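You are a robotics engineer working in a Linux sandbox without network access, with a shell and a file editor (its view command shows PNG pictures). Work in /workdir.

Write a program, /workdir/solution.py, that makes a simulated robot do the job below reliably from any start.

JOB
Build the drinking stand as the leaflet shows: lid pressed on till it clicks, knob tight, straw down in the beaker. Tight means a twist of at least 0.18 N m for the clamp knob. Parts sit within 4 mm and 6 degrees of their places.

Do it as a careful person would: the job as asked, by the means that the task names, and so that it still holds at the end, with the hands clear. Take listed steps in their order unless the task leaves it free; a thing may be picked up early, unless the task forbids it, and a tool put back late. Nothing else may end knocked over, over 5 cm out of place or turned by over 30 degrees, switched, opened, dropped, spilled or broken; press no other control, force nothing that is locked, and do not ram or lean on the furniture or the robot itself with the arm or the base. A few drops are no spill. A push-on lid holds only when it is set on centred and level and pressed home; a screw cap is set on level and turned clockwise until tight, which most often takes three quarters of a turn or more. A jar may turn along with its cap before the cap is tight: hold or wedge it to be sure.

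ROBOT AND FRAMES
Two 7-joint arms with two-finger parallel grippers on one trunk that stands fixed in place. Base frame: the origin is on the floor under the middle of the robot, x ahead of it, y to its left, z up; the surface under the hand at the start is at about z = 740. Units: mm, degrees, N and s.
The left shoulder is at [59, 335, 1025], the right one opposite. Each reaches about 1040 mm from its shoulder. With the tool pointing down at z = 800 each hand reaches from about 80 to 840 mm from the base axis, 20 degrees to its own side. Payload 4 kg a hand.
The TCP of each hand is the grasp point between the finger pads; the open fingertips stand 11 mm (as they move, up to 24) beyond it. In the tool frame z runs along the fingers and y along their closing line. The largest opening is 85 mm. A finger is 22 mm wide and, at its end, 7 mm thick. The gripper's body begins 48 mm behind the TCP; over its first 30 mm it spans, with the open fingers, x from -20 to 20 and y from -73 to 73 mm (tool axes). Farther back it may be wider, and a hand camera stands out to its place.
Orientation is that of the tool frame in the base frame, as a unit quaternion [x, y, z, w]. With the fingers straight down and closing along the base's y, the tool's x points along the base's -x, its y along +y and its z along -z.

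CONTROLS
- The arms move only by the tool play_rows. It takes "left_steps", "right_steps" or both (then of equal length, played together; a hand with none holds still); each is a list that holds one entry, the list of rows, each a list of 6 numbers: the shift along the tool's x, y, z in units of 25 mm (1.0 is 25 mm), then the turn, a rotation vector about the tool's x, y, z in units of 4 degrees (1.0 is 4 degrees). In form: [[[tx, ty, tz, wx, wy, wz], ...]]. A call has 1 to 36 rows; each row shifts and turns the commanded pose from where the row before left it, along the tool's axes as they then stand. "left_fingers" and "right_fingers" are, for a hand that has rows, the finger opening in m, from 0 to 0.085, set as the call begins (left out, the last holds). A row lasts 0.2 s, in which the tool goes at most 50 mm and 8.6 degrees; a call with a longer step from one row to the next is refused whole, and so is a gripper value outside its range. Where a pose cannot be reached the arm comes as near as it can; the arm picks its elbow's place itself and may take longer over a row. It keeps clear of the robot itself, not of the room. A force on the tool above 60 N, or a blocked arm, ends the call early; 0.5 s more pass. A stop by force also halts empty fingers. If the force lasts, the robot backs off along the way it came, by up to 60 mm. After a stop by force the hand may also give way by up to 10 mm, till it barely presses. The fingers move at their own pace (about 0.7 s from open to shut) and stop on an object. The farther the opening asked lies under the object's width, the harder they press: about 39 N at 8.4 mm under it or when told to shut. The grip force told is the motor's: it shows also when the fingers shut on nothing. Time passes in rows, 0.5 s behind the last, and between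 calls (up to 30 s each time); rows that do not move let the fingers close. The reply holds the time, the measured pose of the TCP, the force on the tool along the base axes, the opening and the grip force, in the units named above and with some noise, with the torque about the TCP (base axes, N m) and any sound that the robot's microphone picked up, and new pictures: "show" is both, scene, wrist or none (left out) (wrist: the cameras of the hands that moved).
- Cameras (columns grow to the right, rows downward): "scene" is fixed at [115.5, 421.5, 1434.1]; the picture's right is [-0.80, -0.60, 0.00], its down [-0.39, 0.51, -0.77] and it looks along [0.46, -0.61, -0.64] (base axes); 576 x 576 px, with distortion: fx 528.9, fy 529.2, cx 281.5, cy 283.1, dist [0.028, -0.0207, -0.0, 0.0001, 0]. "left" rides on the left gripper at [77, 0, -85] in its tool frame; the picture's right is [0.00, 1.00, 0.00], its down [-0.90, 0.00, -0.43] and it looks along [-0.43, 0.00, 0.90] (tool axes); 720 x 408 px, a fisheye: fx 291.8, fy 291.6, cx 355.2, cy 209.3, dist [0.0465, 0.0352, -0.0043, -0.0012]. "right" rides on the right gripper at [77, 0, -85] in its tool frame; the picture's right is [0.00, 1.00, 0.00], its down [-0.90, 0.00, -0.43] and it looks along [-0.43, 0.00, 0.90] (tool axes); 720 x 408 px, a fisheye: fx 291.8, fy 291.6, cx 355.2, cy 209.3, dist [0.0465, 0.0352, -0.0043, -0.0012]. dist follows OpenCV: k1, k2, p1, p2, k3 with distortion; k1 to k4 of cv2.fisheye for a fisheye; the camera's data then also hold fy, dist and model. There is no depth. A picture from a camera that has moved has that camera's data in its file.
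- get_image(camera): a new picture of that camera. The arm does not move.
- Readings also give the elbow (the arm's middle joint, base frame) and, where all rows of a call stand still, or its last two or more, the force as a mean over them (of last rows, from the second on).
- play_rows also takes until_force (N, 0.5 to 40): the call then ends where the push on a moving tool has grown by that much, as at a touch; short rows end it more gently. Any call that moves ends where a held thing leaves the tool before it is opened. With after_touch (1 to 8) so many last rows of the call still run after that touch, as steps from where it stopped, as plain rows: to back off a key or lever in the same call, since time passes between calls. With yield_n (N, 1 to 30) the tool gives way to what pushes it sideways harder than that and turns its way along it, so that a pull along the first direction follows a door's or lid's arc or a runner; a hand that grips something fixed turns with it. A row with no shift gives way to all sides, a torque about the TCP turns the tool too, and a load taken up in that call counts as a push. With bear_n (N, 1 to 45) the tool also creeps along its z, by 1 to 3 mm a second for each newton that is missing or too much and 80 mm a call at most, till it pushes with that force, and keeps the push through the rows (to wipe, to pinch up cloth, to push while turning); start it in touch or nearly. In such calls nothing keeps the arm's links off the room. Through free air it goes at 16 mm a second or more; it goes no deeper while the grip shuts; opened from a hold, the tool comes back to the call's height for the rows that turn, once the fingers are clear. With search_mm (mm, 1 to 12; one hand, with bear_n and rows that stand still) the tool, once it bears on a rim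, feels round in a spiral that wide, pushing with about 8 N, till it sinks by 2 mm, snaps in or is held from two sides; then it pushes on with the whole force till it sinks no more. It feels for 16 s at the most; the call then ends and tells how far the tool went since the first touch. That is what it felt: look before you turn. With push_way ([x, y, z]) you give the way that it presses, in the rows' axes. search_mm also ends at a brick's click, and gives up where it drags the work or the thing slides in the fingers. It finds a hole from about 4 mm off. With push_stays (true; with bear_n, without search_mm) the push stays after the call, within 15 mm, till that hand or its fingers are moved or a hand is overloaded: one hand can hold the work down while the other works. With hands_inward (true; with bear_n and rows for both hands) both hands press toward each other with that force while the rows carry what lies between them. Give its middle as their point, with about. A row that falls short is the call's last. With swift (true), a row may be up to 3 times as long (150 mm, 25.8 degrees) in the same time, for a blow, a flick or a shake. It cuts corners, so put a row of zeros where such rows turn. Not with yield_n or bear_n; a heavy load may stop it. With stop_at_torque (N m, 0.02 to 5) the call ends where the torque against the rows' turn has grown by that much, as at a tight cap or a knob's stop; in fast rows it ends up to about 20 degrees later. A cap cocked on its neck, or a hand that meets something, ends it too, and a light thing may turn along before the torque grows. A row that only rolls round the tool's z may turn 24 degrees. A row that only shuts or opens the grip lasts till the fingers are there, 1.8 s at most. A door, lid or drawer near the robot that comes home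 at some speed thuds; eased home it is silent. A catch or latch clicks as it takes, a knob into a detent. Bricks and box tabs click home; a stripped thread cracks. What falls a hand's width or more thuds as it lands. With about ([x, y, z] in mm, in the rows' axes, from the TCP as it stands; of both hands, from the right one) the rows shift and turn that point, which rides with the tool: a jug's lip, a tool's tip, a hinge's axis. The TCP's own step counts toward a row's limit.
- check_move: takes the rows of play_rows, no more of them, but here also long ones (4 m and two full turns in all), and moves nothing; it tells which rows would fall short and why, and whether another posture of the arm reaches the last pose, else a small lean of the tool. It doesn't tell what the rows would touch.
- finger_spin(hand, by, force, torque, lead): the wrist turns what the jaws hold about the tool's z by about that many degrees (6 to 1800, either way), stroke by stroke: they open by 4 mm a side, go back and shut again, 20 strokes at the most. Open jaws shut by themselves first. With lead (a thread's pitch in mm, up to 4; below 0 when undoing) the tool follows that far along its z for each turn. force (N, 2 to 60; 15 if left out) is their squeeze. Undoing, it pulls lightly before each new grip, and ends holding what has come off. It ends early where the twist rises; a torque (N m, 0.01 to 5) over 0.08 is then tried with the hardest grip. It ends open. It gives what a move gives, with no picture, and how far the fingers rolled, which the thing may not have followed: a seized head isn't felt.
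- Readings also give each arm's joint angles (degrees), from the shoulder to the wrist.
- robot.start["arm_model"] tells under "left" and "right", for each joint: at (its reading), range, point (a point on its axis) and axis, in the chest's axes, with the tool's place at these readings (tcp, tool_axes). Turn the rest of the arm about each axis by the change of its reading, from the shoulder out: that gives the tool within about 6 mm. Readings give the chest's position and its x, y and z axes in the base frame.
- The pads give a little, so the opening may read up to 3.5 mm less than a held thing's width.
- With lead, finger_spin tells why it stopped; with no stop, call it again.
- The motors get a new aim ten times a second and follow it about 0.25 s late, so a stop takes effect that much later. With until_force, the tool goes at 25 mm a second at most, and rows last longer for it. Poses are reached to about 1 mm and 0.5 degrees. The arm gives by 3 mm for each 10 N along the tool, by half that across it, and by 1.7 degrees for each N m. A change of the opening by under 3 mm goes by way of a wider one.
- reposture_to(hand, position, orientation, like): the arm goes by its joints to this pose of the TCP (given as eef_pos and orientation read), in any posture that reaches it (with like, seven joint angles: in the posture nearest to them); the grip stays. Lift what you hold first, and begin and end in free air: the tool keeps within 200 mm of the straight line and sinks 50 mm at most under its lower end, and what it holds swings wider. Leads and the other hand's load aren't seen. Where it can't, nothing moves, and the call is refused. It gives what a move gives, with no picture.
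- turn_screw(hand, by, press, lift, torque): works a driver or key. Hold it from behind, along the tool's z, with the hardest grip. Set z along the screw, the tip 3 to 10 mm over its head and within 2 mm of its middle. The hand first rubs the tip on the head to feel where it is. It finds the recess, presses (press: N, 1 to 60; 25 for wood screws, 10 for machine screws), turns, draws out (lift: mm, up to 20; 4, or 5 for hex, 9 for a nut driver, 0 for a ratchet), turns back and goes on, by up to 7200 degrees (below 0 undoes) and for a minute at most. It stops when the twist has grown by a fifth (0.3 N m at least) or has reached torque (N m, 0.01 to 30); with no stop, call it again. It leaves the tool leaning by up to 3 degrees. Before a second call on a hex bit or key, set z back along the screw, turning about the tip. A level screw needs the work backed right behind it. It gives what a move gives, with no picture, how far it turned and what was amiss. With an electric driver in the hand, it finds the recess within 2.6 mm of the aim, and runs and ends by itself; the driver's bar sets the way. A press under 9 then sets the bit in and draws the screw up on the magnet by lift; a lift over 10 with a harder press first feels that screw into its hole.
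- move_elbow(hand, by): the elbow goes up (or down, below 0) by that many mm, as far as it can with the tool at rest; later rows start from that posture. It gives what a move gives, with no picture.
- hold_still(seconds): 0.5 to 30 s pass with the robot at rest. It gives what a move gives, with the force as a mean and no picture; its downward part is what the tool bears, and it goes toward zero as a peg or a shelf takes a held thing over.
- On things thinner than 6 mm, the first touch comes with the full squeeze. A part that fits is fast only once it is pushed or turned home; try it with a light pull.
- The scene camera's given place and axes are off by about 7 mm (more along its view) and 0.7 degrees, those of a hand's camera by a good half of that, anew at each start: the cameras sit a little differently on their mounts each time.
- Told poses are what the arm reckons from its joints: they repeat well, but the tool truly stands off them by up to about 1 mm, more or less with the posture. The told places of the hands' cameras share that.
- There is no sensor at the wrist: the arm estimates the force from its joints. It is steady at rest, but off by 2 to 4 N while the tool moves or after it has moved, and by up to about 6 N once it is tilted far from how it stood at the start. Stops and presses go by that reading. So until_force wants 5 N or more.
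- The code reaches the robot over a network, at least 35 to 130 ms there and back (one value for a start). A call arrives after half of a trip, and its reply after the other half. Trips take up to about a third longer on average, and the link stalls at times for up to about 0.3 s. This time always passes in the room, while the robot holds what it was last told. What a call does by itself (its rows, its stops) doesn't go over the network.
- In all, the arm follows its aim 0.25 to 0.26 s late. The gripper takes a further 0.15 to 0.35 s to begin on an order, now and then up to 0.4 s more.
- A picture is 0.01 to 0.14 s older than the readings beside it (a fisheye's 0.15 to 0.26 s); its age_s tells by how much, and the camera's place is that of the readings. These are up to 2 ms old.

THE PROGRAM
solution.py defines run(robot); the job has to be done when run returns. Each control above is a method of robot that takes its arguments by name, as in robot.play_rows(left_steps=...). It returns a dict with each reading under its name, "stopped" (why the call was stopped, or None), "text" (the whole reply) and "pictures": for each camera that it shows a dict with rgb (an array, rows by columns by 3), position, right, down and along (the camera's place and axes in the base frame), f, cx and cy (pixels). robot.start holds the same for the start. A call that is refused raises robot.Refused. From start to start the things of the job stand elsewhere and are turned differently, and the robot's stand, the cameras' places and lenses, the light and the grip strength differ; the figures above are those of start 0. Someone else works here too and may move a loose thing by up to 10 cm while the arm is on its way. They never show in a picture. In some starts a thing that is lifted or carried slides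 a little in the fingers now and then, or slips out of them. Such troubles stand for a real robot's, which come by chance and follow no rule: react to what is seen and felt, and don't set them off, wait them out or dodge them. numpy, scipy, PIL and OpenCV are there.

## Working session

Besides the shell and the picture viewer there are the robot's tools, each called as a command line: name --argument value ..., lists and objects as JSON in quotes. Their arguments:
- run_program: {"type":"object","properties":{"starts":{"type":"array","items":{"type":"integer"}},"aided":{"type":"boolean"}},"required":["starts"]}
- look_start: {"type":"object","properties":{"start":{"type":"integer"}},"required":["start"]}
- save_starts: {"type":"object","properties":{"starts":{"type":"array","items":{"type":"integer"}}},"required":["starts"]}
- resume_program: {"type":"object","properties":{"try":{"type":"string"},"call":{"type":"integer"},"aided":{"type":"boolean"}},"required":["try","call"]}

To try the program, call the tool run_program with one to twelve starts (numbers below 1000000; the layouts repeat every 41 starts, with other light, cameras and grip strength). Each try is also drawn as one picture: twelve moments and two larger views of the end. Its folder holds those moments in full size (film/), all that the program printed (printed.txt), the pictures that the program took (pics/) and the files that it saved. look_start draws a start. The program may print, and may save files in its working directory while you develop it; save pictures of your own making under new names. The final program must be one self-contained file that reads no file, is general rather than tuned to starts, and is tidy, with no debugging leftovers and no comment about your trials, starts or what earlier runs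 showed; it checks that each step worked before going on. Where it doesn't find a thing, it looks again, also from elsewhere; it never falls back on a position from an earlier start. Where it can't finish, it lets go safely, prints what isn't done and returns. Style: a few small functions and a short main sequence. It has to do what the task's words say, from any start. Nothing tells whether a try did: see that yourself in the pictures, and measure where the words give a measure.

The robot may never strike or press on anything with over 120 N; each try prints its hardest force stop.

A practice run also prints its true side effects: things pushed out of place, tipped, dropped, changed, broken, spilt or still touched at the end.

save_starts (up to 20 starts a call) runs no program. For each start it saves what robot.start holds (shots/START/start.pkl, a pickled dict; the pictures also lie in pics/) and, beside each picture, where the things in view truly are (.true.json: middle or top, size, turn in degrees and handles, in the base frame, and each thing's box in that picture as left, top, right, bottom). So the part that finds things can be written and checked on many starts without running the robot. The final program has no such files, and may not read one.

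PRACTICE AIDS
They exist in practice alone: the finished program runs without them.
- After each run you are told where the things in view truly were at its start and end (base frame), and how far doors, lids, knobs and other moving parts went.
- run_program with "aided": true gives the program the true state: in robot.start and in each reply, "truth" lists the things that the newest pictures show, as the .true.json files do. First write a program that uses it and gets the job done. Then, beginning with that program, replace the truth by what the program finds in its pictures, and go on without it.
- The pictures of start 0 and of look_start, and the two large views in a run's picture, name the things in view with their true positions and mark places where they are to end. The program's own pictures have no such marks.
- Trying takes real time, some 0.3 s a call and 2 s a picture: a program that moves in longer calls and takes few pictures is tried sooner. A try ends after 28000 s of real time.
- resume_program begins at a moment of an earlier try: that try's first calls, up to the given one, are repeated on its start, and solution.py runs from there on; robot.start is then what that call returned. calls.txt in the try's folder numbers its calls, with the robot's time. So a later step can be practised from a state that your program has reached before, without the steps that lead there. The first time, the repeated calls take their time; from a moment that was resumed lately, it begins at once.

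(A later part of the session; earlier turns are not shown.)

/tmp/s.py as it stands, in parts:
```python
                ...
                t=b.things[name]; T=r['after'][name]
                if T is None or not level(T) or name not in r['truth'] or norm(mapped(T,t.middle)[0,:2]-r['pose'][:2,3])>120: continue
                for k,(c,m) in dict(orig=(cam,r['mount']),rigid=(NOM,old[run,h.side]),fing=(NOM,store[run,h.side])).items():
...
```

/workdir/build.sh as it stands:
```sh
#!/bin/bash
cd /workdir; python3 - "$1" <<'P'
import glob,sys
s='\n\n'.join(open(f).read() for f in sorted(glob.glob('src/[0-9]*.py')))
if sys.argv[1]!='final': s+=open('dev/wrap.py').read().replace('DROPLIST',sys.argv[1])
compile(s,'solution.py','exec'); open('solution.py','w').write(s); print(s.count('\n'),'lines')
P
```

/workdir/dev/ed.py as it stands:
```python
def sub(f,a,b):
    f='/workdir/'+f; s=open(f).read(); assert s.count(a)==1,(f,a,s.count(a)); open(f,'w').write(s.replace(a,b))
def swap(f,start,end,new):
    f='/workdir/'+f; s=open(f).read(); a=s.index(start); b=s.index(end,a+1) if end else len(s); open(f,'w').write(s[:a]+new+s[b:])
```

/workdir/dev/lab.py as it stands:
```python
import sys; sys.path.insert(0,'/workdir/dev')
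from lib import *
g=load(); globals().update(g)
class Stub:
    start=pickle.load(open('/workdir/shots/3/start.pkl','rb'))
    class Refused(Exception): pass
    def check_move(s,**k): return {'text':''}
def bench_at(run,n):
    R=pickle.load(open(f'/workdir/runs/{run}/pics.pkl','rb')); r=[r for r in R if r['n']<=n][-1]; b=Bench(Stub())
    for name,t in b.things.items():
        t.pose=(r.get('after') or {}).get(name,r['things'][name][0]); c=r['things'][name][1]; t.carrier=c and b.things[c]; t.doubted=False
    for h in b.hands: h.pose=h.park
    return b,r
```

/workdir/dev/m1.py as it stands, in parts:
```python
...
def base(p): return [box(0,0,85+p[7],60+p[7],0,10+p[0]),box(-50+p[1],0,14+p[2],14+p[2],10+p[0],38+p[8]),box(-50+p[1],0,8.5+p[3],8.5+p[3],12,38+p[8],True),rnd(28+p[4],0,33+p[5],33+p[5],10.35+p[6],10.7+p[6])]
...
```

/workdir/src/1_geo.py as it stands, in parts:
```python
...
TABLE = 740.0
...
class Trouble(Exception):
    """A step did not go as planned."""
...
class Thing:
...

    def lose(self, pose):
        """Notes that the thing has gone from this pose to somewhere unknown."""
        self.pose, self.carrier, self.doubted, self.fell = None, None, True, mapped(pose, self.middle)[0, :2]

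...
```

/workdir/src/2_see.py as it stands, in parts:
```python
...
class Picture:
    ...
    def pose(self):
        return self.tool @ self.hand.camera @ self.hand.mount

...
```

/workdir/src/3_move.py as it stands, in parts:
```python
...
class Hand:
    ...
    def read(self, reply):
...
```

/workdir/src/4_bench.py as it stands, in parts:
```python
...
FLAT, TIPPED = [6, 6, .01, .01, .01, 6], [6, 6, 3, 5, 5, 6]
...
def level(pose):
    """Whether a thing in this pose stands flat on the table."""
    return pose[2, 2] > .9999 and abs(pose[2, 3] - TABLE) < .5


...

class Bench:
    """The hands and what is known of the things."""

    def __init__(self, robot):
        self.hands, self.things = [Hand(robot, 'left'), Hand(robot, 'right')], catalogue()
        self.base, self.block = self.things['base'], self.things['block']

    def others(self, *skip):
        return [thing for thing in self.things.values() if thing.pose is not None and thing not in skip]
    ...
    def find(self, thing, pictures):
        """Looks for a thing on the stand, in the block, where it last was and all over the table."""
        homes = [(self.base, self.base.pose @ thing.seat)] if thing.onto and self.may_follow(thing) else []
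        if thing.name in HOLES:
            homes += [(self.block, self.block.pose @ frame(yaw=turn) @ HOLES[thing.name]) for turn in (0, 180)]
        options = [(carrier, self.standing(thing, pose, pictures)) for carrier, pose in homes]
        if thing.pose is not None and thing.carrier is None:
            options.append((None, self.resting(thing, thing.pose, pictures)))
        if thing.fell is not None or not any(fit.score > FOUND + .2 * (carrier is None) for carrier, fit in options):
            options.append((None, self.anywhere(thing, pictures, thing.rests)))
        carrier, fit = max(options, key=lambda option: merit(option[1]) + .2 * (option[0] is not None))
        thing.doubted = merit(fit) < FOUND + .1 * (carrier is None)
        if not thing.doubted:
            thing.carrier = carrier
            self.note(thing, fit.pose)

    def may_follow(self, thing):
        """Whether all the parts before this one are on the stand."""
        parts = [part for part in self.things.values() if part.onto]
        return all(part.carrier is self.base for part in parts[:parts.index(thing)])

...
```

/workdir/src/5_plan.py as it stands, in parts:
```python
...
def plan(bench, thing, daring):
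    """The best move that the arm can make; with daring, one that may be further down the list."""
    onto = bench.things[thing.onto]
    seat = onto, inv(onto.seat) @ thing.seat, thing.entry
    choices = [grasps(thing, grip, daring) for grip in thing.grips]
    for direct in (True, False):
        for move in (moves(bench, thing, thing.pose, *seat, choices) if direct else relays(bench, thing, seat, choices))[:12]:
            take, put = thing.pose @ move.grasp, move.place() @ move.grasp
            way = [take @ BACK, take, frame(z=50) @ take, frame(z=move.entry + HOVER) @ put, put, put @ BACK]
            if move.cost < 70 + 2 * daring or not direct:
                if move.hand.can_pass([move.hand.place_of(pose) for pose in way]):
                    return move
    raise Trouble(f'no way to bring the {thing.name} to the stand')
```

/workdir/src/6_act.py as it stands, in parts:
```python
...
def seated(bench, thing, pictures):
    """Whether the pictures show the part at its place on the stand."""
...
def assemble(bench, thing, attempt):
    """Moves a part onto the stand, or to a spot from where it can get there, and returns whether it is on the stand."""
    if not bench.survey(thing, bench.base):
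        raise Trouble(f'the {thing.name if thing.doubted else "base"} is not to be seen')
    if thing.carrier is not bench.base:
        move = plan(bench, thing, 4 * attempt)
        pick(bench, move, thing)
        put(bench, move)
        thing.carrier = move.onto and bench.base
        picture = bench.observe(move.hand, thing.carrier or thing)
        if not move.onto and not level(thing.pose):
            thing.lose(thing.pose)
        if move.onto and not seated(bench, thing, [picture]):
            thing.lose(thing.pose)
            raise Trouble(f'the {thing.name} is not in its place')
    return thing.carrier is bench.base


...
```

View /tmp/m.png

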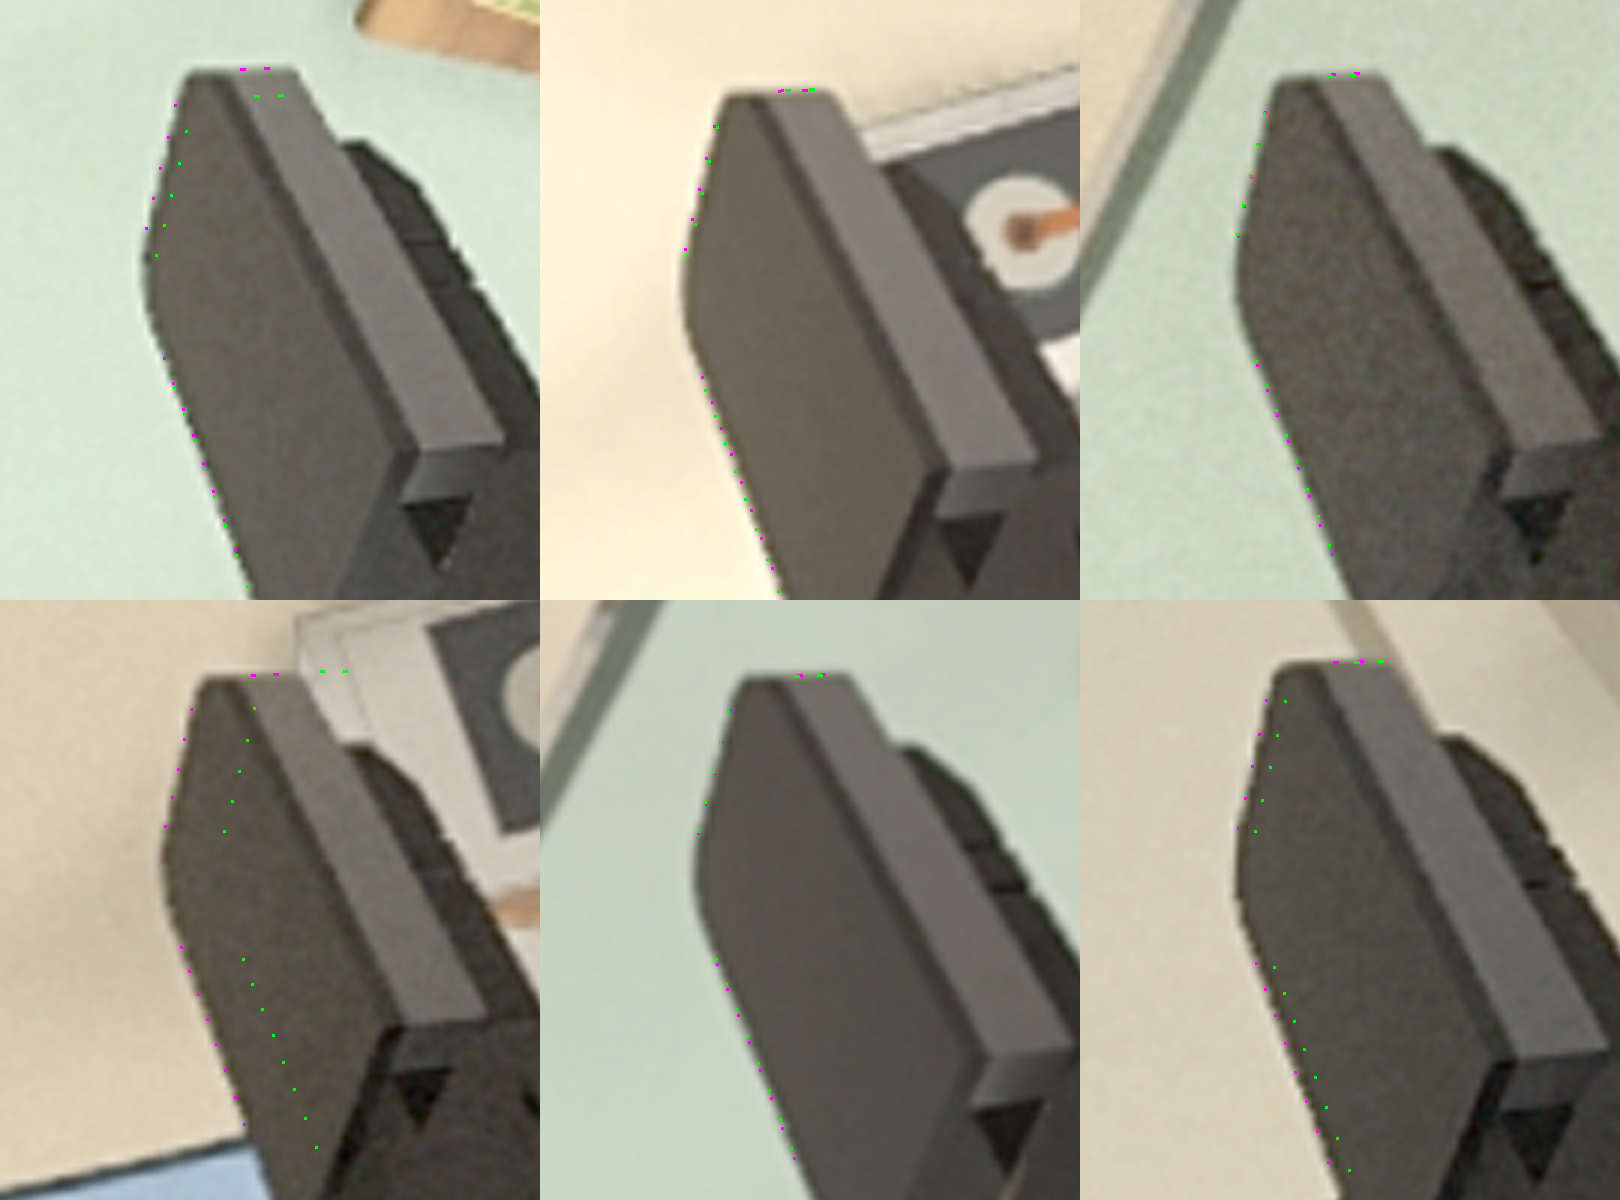

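```bash
cd /workdir && dev/L 022_start13 500 760 ' at |find (leaflet|block|base)|reposture' 200 | head -70
```

```text
[502] see base 1.25/0.80 n188 ERR [0.3 2. 0. ] yaw 0.4 
[502] seated guide True 1.40/0.68 n235 ERR [0.6 0.6 1. ] yaw 0.5 tilt3 rel [ 1.3 0.3 -0. 0. 0. 0.1]
[506] PLAN knob right cost 5 onto post take [ 558.6 -537.2 772.5 -173. -0. 0. ] put [ 610.2 -39.1 954.5 -150.1 -0. 0. ]
[510] see knob 1.38/0.68 n67 ERR [0.2 0.9 0.2] 
[514] see knob 1.02/0.43 1.03/0.43 1.02/0.43 n76 ERR [-0. 0.3 0.2] 
[519] FORCED DROP knob [ 499. -449.4 873.2]
[520] play_rows right [ 484.3 -395.5 875.5] op 45.5 F [-0.4, 0.0, 0.0] ['heard: thud']
[521] LANDED knob ([755.0, -343.0, 752.0], 180)
[521] PRINT Trouble: the knob slipped out.
[549] find knob DOUBT None None None 0.17/0.17 0.74/0.24 0.64/0.19 0.76/0.28 0.76/0.22 n318
[549] find straw DOUBT block [ 726.5 -289.4 744. ] [-0. -0. 1.] 0.39/0.23 0.25/0.14 0.52/0.12 0.48/0.09 0.52/0.13 n188
[575] find knob DOUBT None None None 0.17/0.17 0.74/0.30 0.71/0.29 0.68/0.26 0.99/0.53 n279
[575] find straw block [ 727. -289.8 744. ] [-0. -0. 1.] 1.23/0.74 0.33/0.17 n313
[576] PRINT Trouble: the knob is not to be seen.
[601] find knob DOUBT None None None 0.18/0.18 0.64/0.17 0.63/0.18 0.76/0.29 0.72/0.29 n476
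[601] find straw block [ 726.7 -289.1 744. ] [ 0. -0. 1.] 0.95/0.55 0.22/0.14 n264
[627] find knob None [ 756.5 -339.5 764.9] [ 0. 0. -1.] 0.17/0.17 0.93/0.39 0.56/0.13 0.95/0.41 1.03/0.46 n332
[627] find straw block [ 726.8 -289.4 744. ] [-0. 0. 1.] 1.25/0.75 0.20/0.12 n364
[627] find knob None [ 756.5 -339.5 764.9] [ 0. 0. -1.] 0.17/0.17 1.33/0.71 0.61/0.18 0.91/0.39 1.05/0.48 n332
[629] PLAN knob right cost 305 onto None take [ 747.9 -356.5 775.9 -114.4 51.7 2.2] put [ 459.1 -315.4 775.2 -131. -40. 0. ]
[633] see knob 1.28/0.71 n111 ERR [ 1.3 -1.3 3.4] tilt180 
[637] see knob 1.24/0.63 n110 ERR [ 1.1 -2.6 4.4] tilt180 
[639] PRINT Trouble: the fingers missed the knob.
[669] find knob None [ 759.5 -337.6 766. ] [ 0.1 0. -1. ] 0.24/0.24 1.19/0.57 0.49/0.28 0.62/0.19 0.73/0.24 n203
[669] find straw block [ 727.2 -288.3 744. ] [ 0. -0. 1.] 1.24/0.75 0.23/0.14 n383
[669] find knob None [ 759.6 -337.7 766.1] [ 0. 0. -1.] 0.24/0.24 1.29/0.67 0.56/0.17 0.73/0.24 0.73/0.24 n203
[671] PLAN knob right cost 306 onto None take [ 750. -356.8 773.3 -112.9 62.6 3.7] put [496.7 -49.2 777.7 -96.7 -30. 0. ]
[675] see knob 1.38/0.72 n111 ERR [ 1.4 -1.7 2.8] tilt180 
[679] see knob 1.28/0.67 n108 ERR [ 1. -2.6 3.8] tilt180 
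[682] play_rows right [ 749.6 -361.5 796.7] op 0.0 F [-0.5, 0.6, 0.7] stopped in row 4 (right hand): the held thing left the tool; the commanded pose is now the []
[682] PRINT Trouble: the knob slipped out.
[710] find knob None [ 763. -334.4 766.8] [ 0. 0. -1.] 0.19/0.19 0.73/0.23 0.65/0.16 1.03/0.44 0.90/0.36 n192
[710] find straw block [ 727.6 -286.4 744. ] [-0. -0. 1.] 1.17/0.68 0.31/0.18 n370
[710] find knob None [ 762.7 -334.4 767.1] [ 0.1 0. -1. ] 0.19/0.19 1.30/0.67 0.74/0.22 0.98/0.44 0.70/0.19 n192
[712] PLAN knob right cost 319 onto None take [ 752.7 -353.4 774.3 -112.3 62.6 5. ] put [ 488.1 -268.5 777.7 -168. -30. 0. ]
[716] see knob 0.89/0.39 1.21/0.56 1.41/0.76 1.43/0.77 n110 ERR [ 1. -2.9 3.5] tilt180 
[720] see knob 1.26/0.67 n108 ERR [ 0.6 -3.8 4.2] tilt180 
[727] see knob held 0.88/0.40 1.03/0.56 1.07/0.60 0.92/0.39 0.74/0.29 n56 ERR [1.1 1.3 0.9] tilt89 slid 2.4
[730] see knob held 1.06/0.59 1.06/0.60 0.88/0.35 0.72/0.28 0.70/0.25 n53 ERR [1.9 0.9 1.2] tilt90 slid 0.3
[732] play_rows right [ 488. -268.6 779. ] op 23.2 F [3.0, 0.6, 0.8] TOUCH []
[732] lower knob 0.2
[736] see knob 1.29/0.71 n110 ERR [ 0.6 1. -0.3] tilt90 
```

```bash
cd /workdir && dev/L 022_start14 655 720 ' at |find (leaflet|block|base)|reposture' 200 | head -40; echo ======; dev/L 022_start15 385 425 ' at |find (leaflet|block|base)|reposture' 200 | head -30; echo =====;  dev/L 022_start15 630 720 ' at |find (leaflet|block|base)|reposture' 200 | head -40
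```

```text
[655] find straw block [ 704. -446.3 744. ] [-0. -0.1 1. ] 0.45/0.25 1.08/0.58 0.14/0.10 0.69/0.18 0.76/0.30 n166
[659] PLAN straw right cost 7 onto guide take [ 697.7 -460.8 961. -145.5 13.1 -2.2] put [ 558.4 -168.9 973.6 -151. 10. -0. ]
[663] see straw 1.10/0.68 n120 ERR [-0.4 -1.4 -0.6] tilt4 
[663] see block 1.52/0.89 n130 ERR [-0.4 0. -0.2] yaw 0.2 
[667] see straw 1.06/0.54 n122 ERR [ 0.3 -0.6 -0.5] tilt4 
[667] see block 1.50/0.85 n132 ERR [-0.9 -0.1 -0.2] yaw 0.3 
[674] see straw held 1.00/0.65 1.04/0.71 0.95/0.59 0.95/0.59 0.95/0.58 n105 ERR [-1.6 -1.2 -0.3] slid 2.2
[674] see guide 1.14/0.54 n207 ERR [ 0.9 -0. 0. ] yaw -1.2 
[674] see base 1.07/0.74 0.81/0.50 0.82/0.50 n226 ERR [1.1 0.8 0. ] yaw 0.2 
[677] see straw held 1.07/0.64 1.09/0.67 1.10/0.69 1.08/0.63 1.01/0.58 n107 ERR [-0.9 -1. -0.6] slid 0.4
[677] see guide 1.17/0.53 n193 ERR [ 0.6 -0.2 0. ] yaw -0.8 
[677] see base 1.02/0.69 1.06/0.74 0.53/0.16 1.04/0.71 n228 ERR [1. 0.6 0. ] yaw 0.3 
[679] play_rows right [ 560.9 -167. 973.3] op 10.8 F [-0.7, -1.0, -0.4] TOUCH []
[679] lower straw 0.7
[683] see base 1.09/0.69 0.58/0.26 0.57/0.25 n217 ERR [0.6 0.1 0. ] yaw 0.2 
[683] seated straw False 0.58/0.29 n57 ERR [-0.4 0.6 -1.2] tilt1 rel [ 0.7 -1.1 0. -0. -0. 0. ]
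[683] PRINT Trouble: the straw is not in its place.
[711] find straw base [ 560.1 -167.6 756. ] [ 0. -0. 1.] 0.91/0.46 0.05/0.05 0.06/0.05 0.47/0.25 0.56/0.20 n219
======
[386] see lid held 1.01/0.51 1.06/0.56 0.99/0.48 0.85/0.38 0.79/0.34 n154 ERR [-0.1 0.2 0.5] tilt1 slid 0.4
[386] see beaker 1.10/0.65 n139 ERR [-0.1 -0.7 0. ] 
[386] see base 1.39/0.88 n207 ERR [ 0.4 -1.8 0. ] yaw -0.1 
[389] see lid held 1.04/0.53 1.08/0.58 1.09/0.58 1.00/0.50 0.84/0.38 n153 ERR [-0.5 -1.1 -0.1] tilt1 slid 0.7
[389] see beaker 0.76/0.48 n110 ERR [ 0.1 -0.9 -0. ] 
[389] see base 1.39/0.86 n207 ERR [ 0.4 -1.7 0. ] yaw -0.1 
[391] play_rows left [561.6 -19.6 899.4] op 22.1 F [-1.4, -1.7, 0.9] TOUCH []
[391] lower lid 1.6
[396] play_rows left [561.7 -20. 898.1] op 22.1 F [-1.5, -1.2, 12.9] ['heard: snap']
[400] see base 1.42/0.87 n230 ERR [ 0.6 -1.7 0. ] yaw -0.1 
[400] seated lid True 1.20/0.55 n192 ERR [ 0.3 -0.6 -0.8] rel [ 0.1 0.7 0. -0. -0. 0. ]
[404] PLAN guide right cost 17 onto post take [353.8 147. 767.7 -95.3 0. -0. ] put [ 560.5 25.8 927.7 -269.9 -0. 0. ]
[408] see guide 1.42/0.72 n255 ERR [-1.6 -2.1 -0. ] yaw -0.3 
[412] see guide 0.23/0.08 0.52/0.13 0.54/0.13 0.60/0.11 1.20/0.55 n246 ERR [-1.1 -1.8 -0. ] yaw -0.3 
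[412] PRINT Trouble: the guide is not where it was.
[418] PLAN guide right cost 18 onto post take [357.5 202.9 767.7 -95.3 0. -0. ] put [ 560.5 25.8 927.7 -269.9 -0. 0. ]
[422] see guide 1.44/0.74 n255 ERR [-1.6 -1.3 -0. ] yaw -0.2 
=====
[632] see knob 1.14/0.59 0.84/0.26 0.78/0.20 n76 ERR [0. 0. 0.2] 
[639] see knob held 1.12/0.48 1.13/0.49 1.11/0.46 0.84/0.23 0.66/0.24 n53 ERR [ 0. -0.1 0.1] tilt1 slid 0.7
[639] see post 0.95/0.57 n54 ERR [ 0. -0.8 0.2] yaw -0.8 
[639] see base 1.20/0.80 n168 ERR [ 0.4 -1.4 0. ] yaw -0.1 
[642] see knob held 1.13/0.48 1.20/0.57 1.07/0.43 0.77/0.21 0.61/0.24 n55 ERR [-0.7 -0.3 -0.2] tilt1 slid 0.0
[642] see post 0.69/0.42 n26 ERR [-0.2 -0.9 0.2] yaw -0.8 
[642] see base 1.26/0.79 n165 ERR [ 0.5 -1.4 0. ] yaw -0.2 
[644] play_rows left [560.9 59.6 954.4] op 33.6 F [0.5, -0.3, 0.7] TOUCH []
[644] lower knob 0.1
[648] see base 1.24/0.81 n171 ERR [ 0.4 -1.7 0. ] yaw -0.2 
[648] seated knob True 1.34/0.61 n67 ERR [-0.2 -0.9 0.3] rel [-0.6 -0.7 -0. -0. -0. -0. ]
[652] PLAN knob left cost 2 onto post take [559.8 59.1 954.5 120.3 0. 0. ] put [559.7 58.9 954.5 120.3 0. 0. ]
[656] see base 1.25/0.84 n172 ERR [ 0.4 -1.6 0. ] yaw -0.2 
[658] finger_spin left [560.4 60. 951.5] op 49.9 F [0.8, -0.9, -0.3] ['fingers rolled: 720.0', 'strokes: 6']
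[661] finger_spin left [560. 60.1 951.6] op 49.6 F [-0.9, -2.1, 1.0] ['fingers rolled: 720.0', 'strokes: 6']
[664] finger_spin left [560.4 60.1 950. ] op 50.4 F [0.3, 0.7, 0.1] ['fingers rolled: 720.0', 'strokes: 6']
[674] PLAN straw right cost 3 onto guide take [ 477.5 -292.4 961.5 -117. 11.6 -0.6] put [ 561.2 -20.1 973.6 -148.8 10. 0. ]
[678] see straw 0.76/0.49 n84 ERR [-2. -0.1 -0.5] tilt4 
[678] see block 1.47/0.88 n129 ERR [-1.7 0.2 -0.2] yaw 0.3 
[678] PRINT Trouble: the straw is not where it was.
[682] PLAN straw right cost 6 onto guide take [ 487. -274.6 961.2 -146.5 6.4 1.1] put [ 561.2 -20.1 973.6 -148.8 10. 0. ]
[686] see straw 1.04/0.45 n118 ERR [-0.4 1.4 -0.7] tilt4 
[686] see block 1.26/0.64 n189 ERR [-2.2 0.3 -0.2] yaw 0.3 
[690] see straw 1.13/0.56 n124 ERR [-1.4 -0. -0.6] tilt4 
[690] see block 1.45/0.81 n194 ERR [-1.6 -0.5 -0.2] yaw 0.3 
[697] see straw held 1.08/0.63 1.10/0.65 1.07/0.59 1.03/0.58 1.06/0.61 n106 ERR [-2.5 -1.7 -2. ] tilt1 slid 1.7
[697] see guide 1.06/0.54 n202 ERR [-2.8 -0.6 0. ] yaw -0.2 
[697] see base 1.10/0.79 1.09/0.78 0.43/0.10 1.06/0.77 n170 ERR [-3.1 -0.4 0. ] yaw -0.2 
[698] FORCED DROP straw [ 560.2 -18.8 1155.7]
[699] play_rows right [ 557. -18.4 1146.2] op 22.8 F [2.4, 0.8, 1.3] ['heard: thud']
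[700] LANDED straw ([561.0, -18.0, 868.0], 2)
[700] PRINT Trouble: the straw slipped out.
```

```bash
cd /workdir && grep -n "level(\|merit" src/*.py dev/*.py | cut -c1-190; cat dev/fallen.py
```

```text
src/4_bench.py:9:def level(pose):
src/4_bench.py:14:def merit(fit):
src/4_bench.py:16:    return fit.score + (.08 - .2 * (fit.views < 2) if level(fit.pose) else -.4 * (fit.views < 2))
src/4_bench.py:49:        return refine(thing, pose, pictures, self.others(thing), FLAT if level(pose) else TIPPED)
src/4_bench.py:54:        fit = max((self.resting(thing, start, pictures) for pose in poses for start in pose @ turns), key=merit)
src/4_bench.py:55:        return max(fit, self.resting(thing, fit.pose, pictures), key=merit)
src/4_bench.py:71:        return max(fits, key=merit)
src/4_bench.py:93:        carrier, fit = max(options, key=lambda option: merit(option[1]) + .2 * (option[0] is not None))
src/4_bench.py:94:        thing.doubted = merit(fit) < FOUND + .1 * (carrier is None)
src/6_act.py:118:        if not move.onto and not level(thing.pose):
dev/fallen.py:27:            s+=f' | {"ok " if e<6 and abs(tl-tilt)<10 else "BAD"} {e:.0f}mm {tl:.0f}d m{merit(f):.2f} s{f.support:.2f}'
import sys; sys.path.insert(0,"/workdir/dev")
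from lab import *
import re
np.set_printoptions(precision=1)
def cases(run):
    """(n of the drop, name, fell, truth centre, tilt, [picture numbers of each later survey])"""
    L=open(f'/workdir/runs/{run}/log.txt').read().split('\n'); R=pickle.load(open(f'/workdir/runs/{run}/pics.pkl','rb')); out=[]
    for i,l in enumerate(L):
        m=re.match(r'\[(\d+)\] LANDED (\w+) \((\[.*\]), (\d+)\)',l)
        if not m: continue
        n,name=int(m[1]),m[2]; fell=[float(v) for v in re.search(r'\[([^\]]*)\]$',[x for x in L[:i] if 'FORCED' in x][-1])[1].split()]
        ends=[]
        for x in L[i:]:
            if 'PLAN' in x: break
            if 'find leaflet' in x: ends.append(int(re.match(r'\[(\d+)',x)[1]))
        sets=[[r['n'] for r in R if n<r['n']<=e and r['pose'][2,3]>1040][-6:] for e in ends]
        out.append((n,name,fell,eval(m[3]),int(m[4]),sets))
    return out
if __name__=='__main__':
  for run in sys.argv[2:]:
    for n,name,fell,centre,tilt,sets in cases(run):
        if centre[2]<700: continue
        s=''
        for ns in sets[:int(sys.argv[1])]:
            b,_=bench_at(run,n); t=b.things[name]; t.lose(frame(*fell)@frame(*-t.middle)); P=[p for r,p in replay(g,run,ns)]; t0=time.time()
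            f=b.anywhere(t,P,t.rests); e=norm(mapped(f.pose,t.middle)[0]-centre); tl=np.degrees(np.arccos(f.pose[2,2]))
            s+=f' | {"ok " if e<6 and abs(tl-tilt)<10 else "BAD"} {e:.0f}mm {tl:.0f}d m{merit(f):.2f} s{f.support:.2f}'
        print(run,name,centre,tilt,s,f'{time.time()-t0:.0f}s',flush=True)
```

```bash
cd /workdir && python3 dev/fallen.py 1 021_start9 021_start10 021_start12 022_start13 022_start14 022_start15 > /tmp/before.txt 2>&1; python3 - <<'E'
import sys; sys.path.insert(0,'dev')
from ed import *
swap('src/4_bench.py','def level(pose):','class Bench:','')
sub('src/1_geo.py','''    def lose(self, pose):''','''    def level(self, pose):
        """Whether in this pose the thing is in one of its rests on the table."""
        tilts = np.arccos(np.clip([other[2, 2] for other in (pose, *self.rests)], -1, 1))
        return any(abs(tilt - tilts[0]) < .014 and abs(pose[2, 3] - TABLE - rest[2, 3]) < .5
                   for rest, tilt in zip(self.rests, tilts[1:]))

    def merit(self, fit):
        """A fit's score, with more for a rest on the table and, after a fall, less where no second view bears it out."""
        lone = self.fell is not None and fit.views < 2
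        return fit.score + (.08 - .2 * lone if self.level(fit.pose) else -.4 * lone)

    def lose(self, pose):''')
s=open('src/4_bench.py').read()
s=s.replace("FLAT if level(pose) else TIPPED","FLAT if thing.level(pose) or len(pictures) < 2 else TIPPED").replace("key=merit","key=thing.merit").replace("merit(option[1])","thing.merit(option[1])").replace("= merit(fit)","= thing.merit(fit)")
open('src/4_bench.py','w').write(s)
sub('src/6_act.py','not level(thing.pose)','thing.pose[2, 2] < .99')
sub('dev/fallen.py','{merit(f)','{t.merit(f)')
sub('src/5_plan.py',"""    raise Trouble(f'no way to bring""","""    thing.doubted = True
    raise Trouble(f'no way to bring""")
sub('src/4_bench.py',"""        homes = [(self.base, self.base.pose @ thing.seat)] if thing.onto and self.may_follow(thing) else []
""","""        seat = self.things['beaker'] if thing.name == 'lid' else self.base
        homes = [(seat, self.base.pose @ thing.seat)] if thing.onto and self.may_follow(thing) else []
""")
sub('src/6_act.py',"if move.onto and not seated(bench, thing, [picture]):","if move.onto and not seated(bench, thing, [picture]) and thing.name != 'lid':")
E
sed -i 's/not level(T)/not t.level(T)/' /tmp/s.py
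python3 dev/fallen.py 1 021_start9 021_start10 021_start12 022_start13 022_start14 022_start15 > /tmp/after.txt 2>&1; paste -d'\n' /tmp/before.txt /tmp/after.txt
```

```text
021_start9 post [667.0, -313.0, 826.0] 0  | ok  1mm 0d m1.21 s0.68 7s
021_start9 post [667.0, -313.0, 826.0] 0  | ok  1mm 0d m1.21 s0.68 7s
021_start10 post [541.0, -115.0, 836.0] 0  | ok  0mm 0d m1.10 s0.57 7s
021_start10 post [541.0, -115.0, 836.0] 0  | ok  0mm 0d m1.10 s0.57 7s
021_start12 post [622.0, 97.0, 758.0] 97  | ok  1mm 97d m1.17 s0.72 7s
021_start12 post [622.0, 97.0, 758.0] 97  | ok  1mm 97d m1.17 s0.72 7s
022_start13 beaker [411.0, -118.0, 766.0] 88  | ok  3mm 84d m1.10 s0.81 6s
022_start13 beaker [411.0, -118.0, 766.0] 88  | ok  3mm 88d m1.31 s0.77 5s
022_start13 lid [710.0, 15.0, 752.0] 0  | ok  5mm 1d m1.26 s0.60 8s
022_start13 lid [710.0, 15.0, 752.0] 0  | ok  5mm 1d m1.26 s0.60 7s
022_start13 guide [542.0, -263.0, 748.0] 0  | ok  2mm 0d m1.43 s0.65 4s
022_start13 guide [542.0, -263.0, 748.0] 0  | ok  2mm 0d m1.43 s0.65 4s
022_start13 knob [755.0, -343.0, 752.0] 180  | BAD 236mm 0d m0.81 s0.23 5s
022_start13 knob [755.0, -343.0, 752.0] 180  | BAD 228mm 90d m0.82 s0.24 5s
022_start13 straw [614.0, -298.0, 761.0] 99  | BAD 19mm 88d m0.87 s0.49 3s
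022_start13 straw [614.0, -298.0, 761.0] 99  | BAD 19mm 88d m0.87 s0.49 3s
022_start14 beaker [472.0, 302.0, 767.0] 88  | ok  1mm 87d m1.60 s0.88 5s
022_start14 beaker [472.0, 302.0, 767.0] 88  | ok  1mm 88d m1.66 s0.87 6s
022_start14 lid [705.0, 45.0, 752.0] 0  | ok  2mm 1d m1.38 s0.72 7s
022_start14 lid [705.0, 45.0, 752.0] 0  | ok  2mm 1d m1.38 s0.72 7s
022_start14 guide [597.0, -345.0, 748.0] 0  | ok  1mm 0d m1.48 s0.74 4s
022_start14 guide [597.0, -345.0, 748.0] 0  | ok  1mm 0d m1.48 s0.74 4s
022_start14 knob [358.0, -158.0, 757.0] 90  | ok  2mm 87d m1.39 s0.67 5s
022_start14 knob [358.0, -158.0, 757.0] 90  | ok  1mm 90d m1.43 s0.64 6s
022_start14 straw [700.0, -453.0, 856.0] 4  | BAD 190mm 178d m0.88 s0.42 3s
022_start14 straw [700.0, -453.0, 856.0] 4  | BAD 190mm 178d m0.88 s0.42 3s
022_start15 beaker [561.0, -19.0, 808.0] 0  | ok  3mm 1d m1.07 s0.53 6s
022_start15 beaker [561.0, -19.0, 808.0] 0  | ok  3mm 1d m1.07 s0.53 7s
022_start15 lid [526.0, 172.0, 752.0] 0  | ok  1mm 0d m1.29 s0.62 7s
022_start15 lid [526.0, 172.0, 752.0] 0  | ok  1mm 0d m1.29 s0.62 7s
022_start15 guide [350.0, 199.0, 748.0] 0  | ok  1mm 0d m1.45 s0.70 3s
022_start15 guide [350.0, 199.0, 748.0] 0  | ok  1mm 0d m1.45 s0.70 4s
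022_start15 knob [604.0, -509.0, 757.0] 90  | ok  4mm 89d m1.31 s0.58 5s
022_start15 knob [604.0, -509.0, 757.0] 90  | ok  4mm 89d m1.31 s0.58 6s
022_start15 straw [561.0, -18.0, 868.0] 2  | BAD 189mm 172d m0.92 s0.43 3s
022_start15 straw [561.0, -18.0, 868.0] 2  | BAD 189mm 172d m0.92 s0.43 4s
```

```bash
cd /workdir && ./build.sh
```

```text
1252 lines
```

run_program --starts '[9,10,11,12,16,17,18,19]' --aided true

```text
start 9: the program ran to its end; ended at 801 s after 382 calls; force stops 0; side effects: none; picture: runs/023_start9/film.png
truly, at the start (base frame, mm): square post middle [679.0, -377.0, 831.0], turned -91.0 degrees; beaker ring middle [523.0, 39.0, 748.0], turned 66.0 degrees; spacer tube middle [721.0, -34.0, 790.0], turned -59.0 degrees; slim beaker middle [647.0, -21.0, 796.0], turned 24.0 degrees; straw guide middle [504.0, -269.0, 748.0], turned -179.0 degrees; steel straw middle [677.0, -445.0, 857.0], turned -91.0 degrees; beaker lid middle [505.0, 184.0, 752.0], turned -18.0 degrees; clamp knob middle [666.0, -599.0, 752.0], turned -116.0 degrees; stand base middle [660.0, -190.0, 759.0], turned -90.0 degrees; parts block middle [678.0, -407.0, 755.0], turned -91.0 degrees
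truly, at the end (base frame, mm): square post middle [660.0, -140.0, 839.0], turned -179.0 degrees; beaker ring middle [659.0, -189.0, 792.0], turned -91.0 degrees; spacer tube middle [660.0, -140.0, 850.0], turned -90.0 degrees; slim beaker middle [658.0, -217.0, 808.0], turned 19.0 degrees; straw guide middle [660.0, -177.0, 908.0], turned -90.0 degrees; steel straw middle [659.0, -218.0, 869.0], turned -89.0 degrees; beaker lid middle [658.0, -217.0, 870.0], turned -60.0 degrees; clamp knob middle [660.0, -140.0, 928.0], turned -122.0 degrees; tomato pizza slice middle [570.0, 670.0, 763.0], turned -87.0 degrees
[339] Trouble: the straw is not in its place.
po0.4 ri-0.1 sp-0.0 be-0.5 li5.8 gu-0.9 kn-0.3 st0.3 | cpu 51

start 10: the program ran to its end; ended at 1165 s after 626 calls; force stops 0; side effects: none; picture: runs/023_start10/film.png
truly, at the start (base frame, mm): square post middle [575.0, -237.0, 831.0], turned -88.0 degrees; beaker ring middle [359.0, 135.0, 748.0], turned -28.0 degrees; spacer tube middle [551.0, 181.0, 790.0], turned -55.0 degrees; slim beaker middle [500.0, 108.0, 796.0], turned 123.0 degrees; straw guide middle [340.0, -270.0, 748.0], turned -100.0 degrees; steel straw middle [577.0, -305.0, 857.0], turned -88.0 degrees; beaker lid middle [447.0, 254.0, 752.0], turned 25.0 degrees; clamp knob middle [501.0, -240.0, 752.0], turned -175.0 degrees; parts block middle [577.0, -267.0, 755.0], turned -88.0 degrees; stand base middle [510.0, -40.0, 759.0], turned -90.0 degrees; leaflet middle [765.0, -52.0, 873.0], turned -93.0 degrees
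truly, at the end (base frame, mm): square post middle [510.0, 10.0, 839.0], turned -91.0 degrees; beaker ring middle [510.0, -39.0, 792.0], turned -90.0 degrees; spacer tube middle [510.0, 10.0, 850.0], turned 0.0 degrees; slim beaker middle [509.0, -69.0, 808.0], turned 133.0 degrees; straw guide middle [509.0, -27.0, 908.0], turned -91.0 degrees; steel straw middle [509.0, -68.0, 869.0], turned 101.0 degrees; beaker lid middle [509.0, -69.0, 870.0], turned 25.0 degrees; clamp knob middle [510.0, 10.0, 928.0], turned -180.0 degrees
[370] Trouble: nothing is under the straw.
[457] Trouble: the straw does not go in.
po-0.2 ri-0.5 sp0.5 be-1.1 li0.0 gu-0.5 kn-2.0 st106.4 st25.0 st24.8 st25.1 st25.0 st25.0 st24.9 st24.7 st25.0 st25.0 st24.9 st24.9 st24.8 st24.9 st24.8 st-5.5 | cpu 107

start 11: the program ran to its end; ended at 1021 s after 548 calls; force stops 0; side effects: none; picture: runs/023_start11/film.png
truly, at the start (base frame, mm): square post middle [518.0, -259.0, 831.0], turned -56.0 degrees; beaker ring middle [344.0, -163.0, 748.0], turned -127.0 degrees; spacer tube middle [543.0, 73.0, 790.0], turned -85.0 degrees; slim beaker middle [355.0, 61.0, 796.0], turned 85.0 degrees; straw guide middle [432.0, -529.0, 748.0], turned 47.0 degrees; steel straw middle [555.0, -316.0, 857.0], turned -56.0 degrees; beaker lid middle [362.0, 199.0, 752.0], turned -173.0 degrees; clamp knob middle [623.0, -399.0, 752.0], turned -166.0 degrees; parts block middle [535.0, -284.0, 755.0], turned -56.0 degrees; stand base middle [510.0, -90.0, 759.0], turned -90.0 degrees; leaflet middle [764.0, -49.0, 873.0], turned -99.0 degrees
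truly, at the end (base frame, mm): square post middle [510.0, -40.0, 840.0], turned -92.0 degrees; beaker ring middle [508.0, -89.0, 792.0], turned -92.0 degrees; spacer tube middle [510.0, -40.0, 850.0], turned -92.0 degrees; slim beaker middle [508.0, -120.0, 808.0], turned 67.0 degrees; straw guide middle [509.0, -78.0, 908.0], turned -92.0 degrees; steel straw middle [508.0, -119.0, 869.0], turned 27.0 degrees; beaker lid middle [508.0, -120.0, 870.0], turned -165.0 degrees; clamp knob middle [510.0, -41.0, 928.0], turned -170.0 degrees; parts block middle [535.0, -284.0, 755.0], turned -56.0 degrees
[122] Trouble: the ring is not where it was.
[347] Trouble: nothing is under the straw.
[357] Trouble: nothing is under the straw.
[367] Trouble: nothing is under the straw.
[458] Trouble: the straw does not go in.
[491] Trouble: the right arm stopped short.
po0.2 ri-0.6 ri-0.4 sp-1.9 be0.2 li1.5 gu-0.0 kn-0.2 st25.1 st25.0 st25.1 st24.9 st25.0 st25.1 st24.7 st24.9 st25.0 st26.2 st26.1 st26.1 st25.9 st26.2 st26.3 st26.1 st26.2 st25.9 st0.1 st-0.0 | cpu 60

start 12: the program ran to its end; ended at 847 s after 407 calls; force stops 0; side effects: none; picture: runs/023_start12/film.png
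truly, at the start (base frame, mm): square post middle [705.0, -246.0, 831.0], turned -96.0 degrees; beaker ring middle [538.0, 190.0, 748.0], turned 87.0 degrees; spacer tube middle [746.0, 180.0, 790.0], turned -104.0 degrees; slim beaker middle [635.0, 321.0, 796.0], turned -1.0 degrees; straw guide middle [463.0, -15.0, 748.0], turned -145.0 degrees; steel straw middle [697.0, -314.0, 857.0], turned -96.0 degrees; beaker lid middle [399.0, 186.0, 752.0], turned -75.0 degrees; clamp knob middle [423.0, -378.0, 752.0], turned -113.0 degrees; stand base middle [610.0, 10.0, 759.0], turned -90.0 degrees; parts block middle [702.0, -276.0, 755.0], turned -96.0 degrees
truly, at the end (base frame, mm): square post middle [610.0, 60.0, 839.0], turned 1.0 degrees; beaker ring middle [611.0, 11.0, 792.0], turned -89.0 degrees; spacer tube middle [610.0, 60.0, 850.0], turned -179.0 degrees; slim beaker middle [610.0, -18.0, 808.0], turned -31.0 degrees; straw guide middle [611.0, 23.0, 908.0], turned -89.0 degrees; steel straw middle [610.0, -18.0, 868.0], turned -59.0 degrees; beaker lid middle [610.0, -18.0, 870.0], turned -105.0 degrees; clamp knob middle [610.0, 60.0, 928.0], turned -70.0 degrees
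[364] Trouble: the straw is not in its place.
po0.5 ri-1.1 ri-0.4 sp-1.0 be-1.1 li1.4 gu-1.2 kn-0.1 kn0.0 st0.5 | cpu 82

start 16: the program ran to its end; ended at 733 s after 352 calls; force stops 0; side effects: none; picture: runs/023_start16/film.png
truly, at the start (base frame, mm): square post middle [707.0, -451.0, 831.0], turned -106.0 degrees; beaker ring middle [481.0, -18.0, 748.0], turned -85.0 degrees; spacer tube middle [700.0, 34.0, 790.0], turned -69.0 degrees; slim beaker middle [762.0, -48.0, 796.0], turned -143.0 degrees; straw guide middle [541.0, -470.0, 748.0], turned -126.0 degrees; steel straw middle [686.0, -516.0, 857.0], turned -106.0 degrees; beaker lid middle [675.0, 177.0, 752.0], turned -19.0 degrees; clamp knob middle [576.0, -570.0, 752.0], turned -37.0 degrees; parts block middle [698.0, -480.0, 755.0], turned -106.0 degrees; stand base middle [610.0, -190.0, 759.0], turned -90.0 degrees
truly, at the end (base frame, mm): square post middle [610.0, -140.0, 840.0], turned -179.0 degrees; beaker ring middle [611.0, -189.0, 792.0], turned -89.0 degrees; spacer tube middle [610.0, -140.0, 850.0], turned -89.0 degrees; slim beaker middle [610.0, -219.0, 808.0], turned -157.0 degrees; straw guide middle [611.0, -177.0, 908.0], turned -89.0 degrees; steel straw middle [611.0, -218.0, 869.0], turned -88.0 degrees; beaker lid middle [610.0, -219.0, 870.0], turned -45.0 degrees; clamp knob middle [610.0, -140.0, 928.0], turned -38.0 degrees; tomato pizza slice middle [520.0, 670.0, 763.0], turned -87.0 degrees
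[309] Trouble: the straw is not in its place.
po-0.5 ri-0.0 sp0.2 be0.1 li1.6 gu-0.5 kn-0.5 st3.1 | cpu 48

start 17: the program ran to its end; ended at 835 s after 405 calls; force stops 0; side effects: none; picture: runs/023_start17/film.png
truly, at the start (base frame, mm): square post middle [618.0, -368.0, 831.0], turned -115.0 degrees; beaker ring middle [362.0, 119.0, 748.0], turned 0.0 degrees; spacer tube middle [540.0, 13.0, 790.0], turned -75.0 degrees; slim beaker middle [293.0, 235.0, 796.0], turned 173.0 degrees; straw guide middle [325.0, -393.0, 748.0], turned 161.0 degrees; steel straw middle [588.0, -430.0, 857.0], turned -115.0 degrees; beaker lid middle [364.0, 23.0, 752.0], turned -85.0 degrees; clamp knob middle [435.0, -281.0, 752.0], turned -154.0 degrees; leaflet middle [757.0, -33.0, 873.0], turned -100.0 degrees; parts block middle [605.0, -396.0, 755.0], turned -115.0 degrees; stand base middle [460.0, -140.0, 759.0], turned -90.0 degrees
truly, at the end (base frame, mm): square post middle [460.0, -90.0, 839.0], turned -89.0 degrees; beaker ring middle [462.0, -139.0, 792.0], turned -88.0 degrees; spacer tube middle [460.0, -90.0, 850.0], turned -88.0 degrees; slim beaker middle [461.0, -168.0, 808.0], turned 133.0 degrees; straw guide middle [460.0, -127.0, 908.0], turned -89.0 degrees; steel straw middle [462.0, -169.0, 868.0], turned -90.0 degrees; beaker lid middle [461.0, -168.0, 870.0], turned -102.0 degrees; clamp knob middle [460.0, -90.0, 928.0], turned -169.0 degrees; tomato pizza slice middle [370.0, 720.0, 763.0], turned -87.0 degrees; parts block middle [605.0, -396.0, 755.0], turned -115.0 degrees; pesto pizza slice middle [470.0, 720.0, 763.0], turned -94.0 degrees; serving board middle [420.0, 720.0, 746.0], turned -90.0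 degrees
[362] Trouble: the straw is not in its place.
po-1.2 ri-0.0 sp0.7 be-0.5 li1.1 gu-0.3 kn-0.2 st-0.0 | cpu 71

start 18: the program ran to its end; ended at 975 s after 550 calls; force stops 0; side effects: none; picture: runs/023_start18/film.png
truly, at the start (base frame, mm): square post middle [509.0, -208.0, 831.0], turned -67.0 degrees; beaker ring middle [333.0, 121.0, 748.0], turned -163.0 degrees; spacer tube middle [632.0, 203.0, 790.0], turned -107.0 degrees; slim beaker middle [651.0, 83.0, 796.0], turned -107.0 degrees; straw guide middle [656.0, -213.0, 748.0], turned -45.0 degrees; steel straw middle [535.0, -271.0, 857.0], turned -67.0 degrees; beaker lid middle [489.0, 216.0, 752.0], turned -143.0 degrees; clamp knob middle [345.0, -158.0, 752.0], turned 6.0 degrees; stand base middle [510.0, 10.0, 759.0], turned -90.0 degrees; parts block middle [521.0, -236.0, 755.0], turned -67.0 degrees; leaflet middle [821.0, 117.0, 873.0], turned -87.0 degrees
truly, at the end (base frame, mm): square post middle [510.0, 60.0, 839.0], turned -91.0 degrees; beaker ring middle [510.0, 11.0, 792.0], turned -91.0 degrees; spacer tube middle [510.0, 60.0, 850.0], turned 179.0 degrees; slim beaker middle [509.0, -19.0, 808.0], turned -109.0 degrees; straw guide middle [509.0, 23.0, 908.0], turned -91.0 degrees; steel straw middle [509.0, -19.0, 869.0], turned -57.0 degrees; beaker lid middle [509.0, -19.0, 870.0], turned -139.0 degrees; clamp knob middle [510.0, 60.0, 928.0], turned -56.0 degrees
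[106] Trouble: the ring has slid too far in the fingers.
[356] Trouble: the knob does not go in.
[481] Trouble: the straw is not in its place.
po-2.6 ri-0.4 ri0.5 sp-0.3 be0.2 li5.9 gu0.2 kn5.9 kn6.4 kn6.3 kn5.3 kn4.9 kn5.1 kn5.7 kn5.2 kn6.4 kn7.0 kn6.1 kn5.1 kn4.4 kn5.1 kn4.3 kn-0.1 st-4.1 | cpu 67

start 19: the program ran to its end; ended at 727 s after 356 calls; force stops 0; side effects: none; picture: runs/023_start19/film.png
truly, at the start (base frame, mm): square post middle [538.0, -418.0, 831.0], turned -68.0 degrees; beaker ring middle [467.0, 93.0, 748.0], turned 9.0 degrees; spacer tube middle [647.0, -13.0, 790.0], turned -94.0 degrees; slim beaker middle [383.0, -136.0, 796.0], turned 60.0 degrees; straw guide middle [699.0, -459.0, 748.0], turned -12.0 degrees; steel straw middle [562.0, -481.0, 857.0], turned -68.0 degrees; beaker lid middle [641.0, 120.0, 752.0], turned -95.0 degrees; clamp knob middle [378.0, -227.0, 752.0], turned -5.0 degrees; parts block middle [549.0, -445.0, 755.0], turned -68.0 degrees; stand base middle [560.0, -140.0, 759.0], turned -90.0 degrees
truly, at the end (base frame, mm): square post middle [560.0, -90.0, 839.0], turned -91.0 degrees; beaker ring middle [560.0, -139.0, 792.0], turned -91.0 degrees; spacer tube middle [560.0, -90.0, 850.0], turned -91.0 degrees; slim beaker middle [559.0, -168.0, 808.0], turned 73.0 degrees; straw guide middle [560.0, -127.0, 908.0], turned -91.0 degrees; steel straw middle [558.0, -169.0, 869.0], turned -61.0 degrees; beaker lid middle [559.0, -168.0, 870.0], turned -120.0 degrees; clamp knob middle [560.0, -90.0, 928.0], turned -45.0 degrees; parts block middle [549.0, -445.0, 755.0], turned -68.0 degrees; tomato pizza slice middle [470.0, 720.0, 763.0], turned -87.0 degrees
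[313] Trouble: the straw is not in its place.
po0.1 ri-0.0 sp-0.1 be-1.0 li-2.8 gu0.1 kn-0.3 st-2.7 | cpu 47
```

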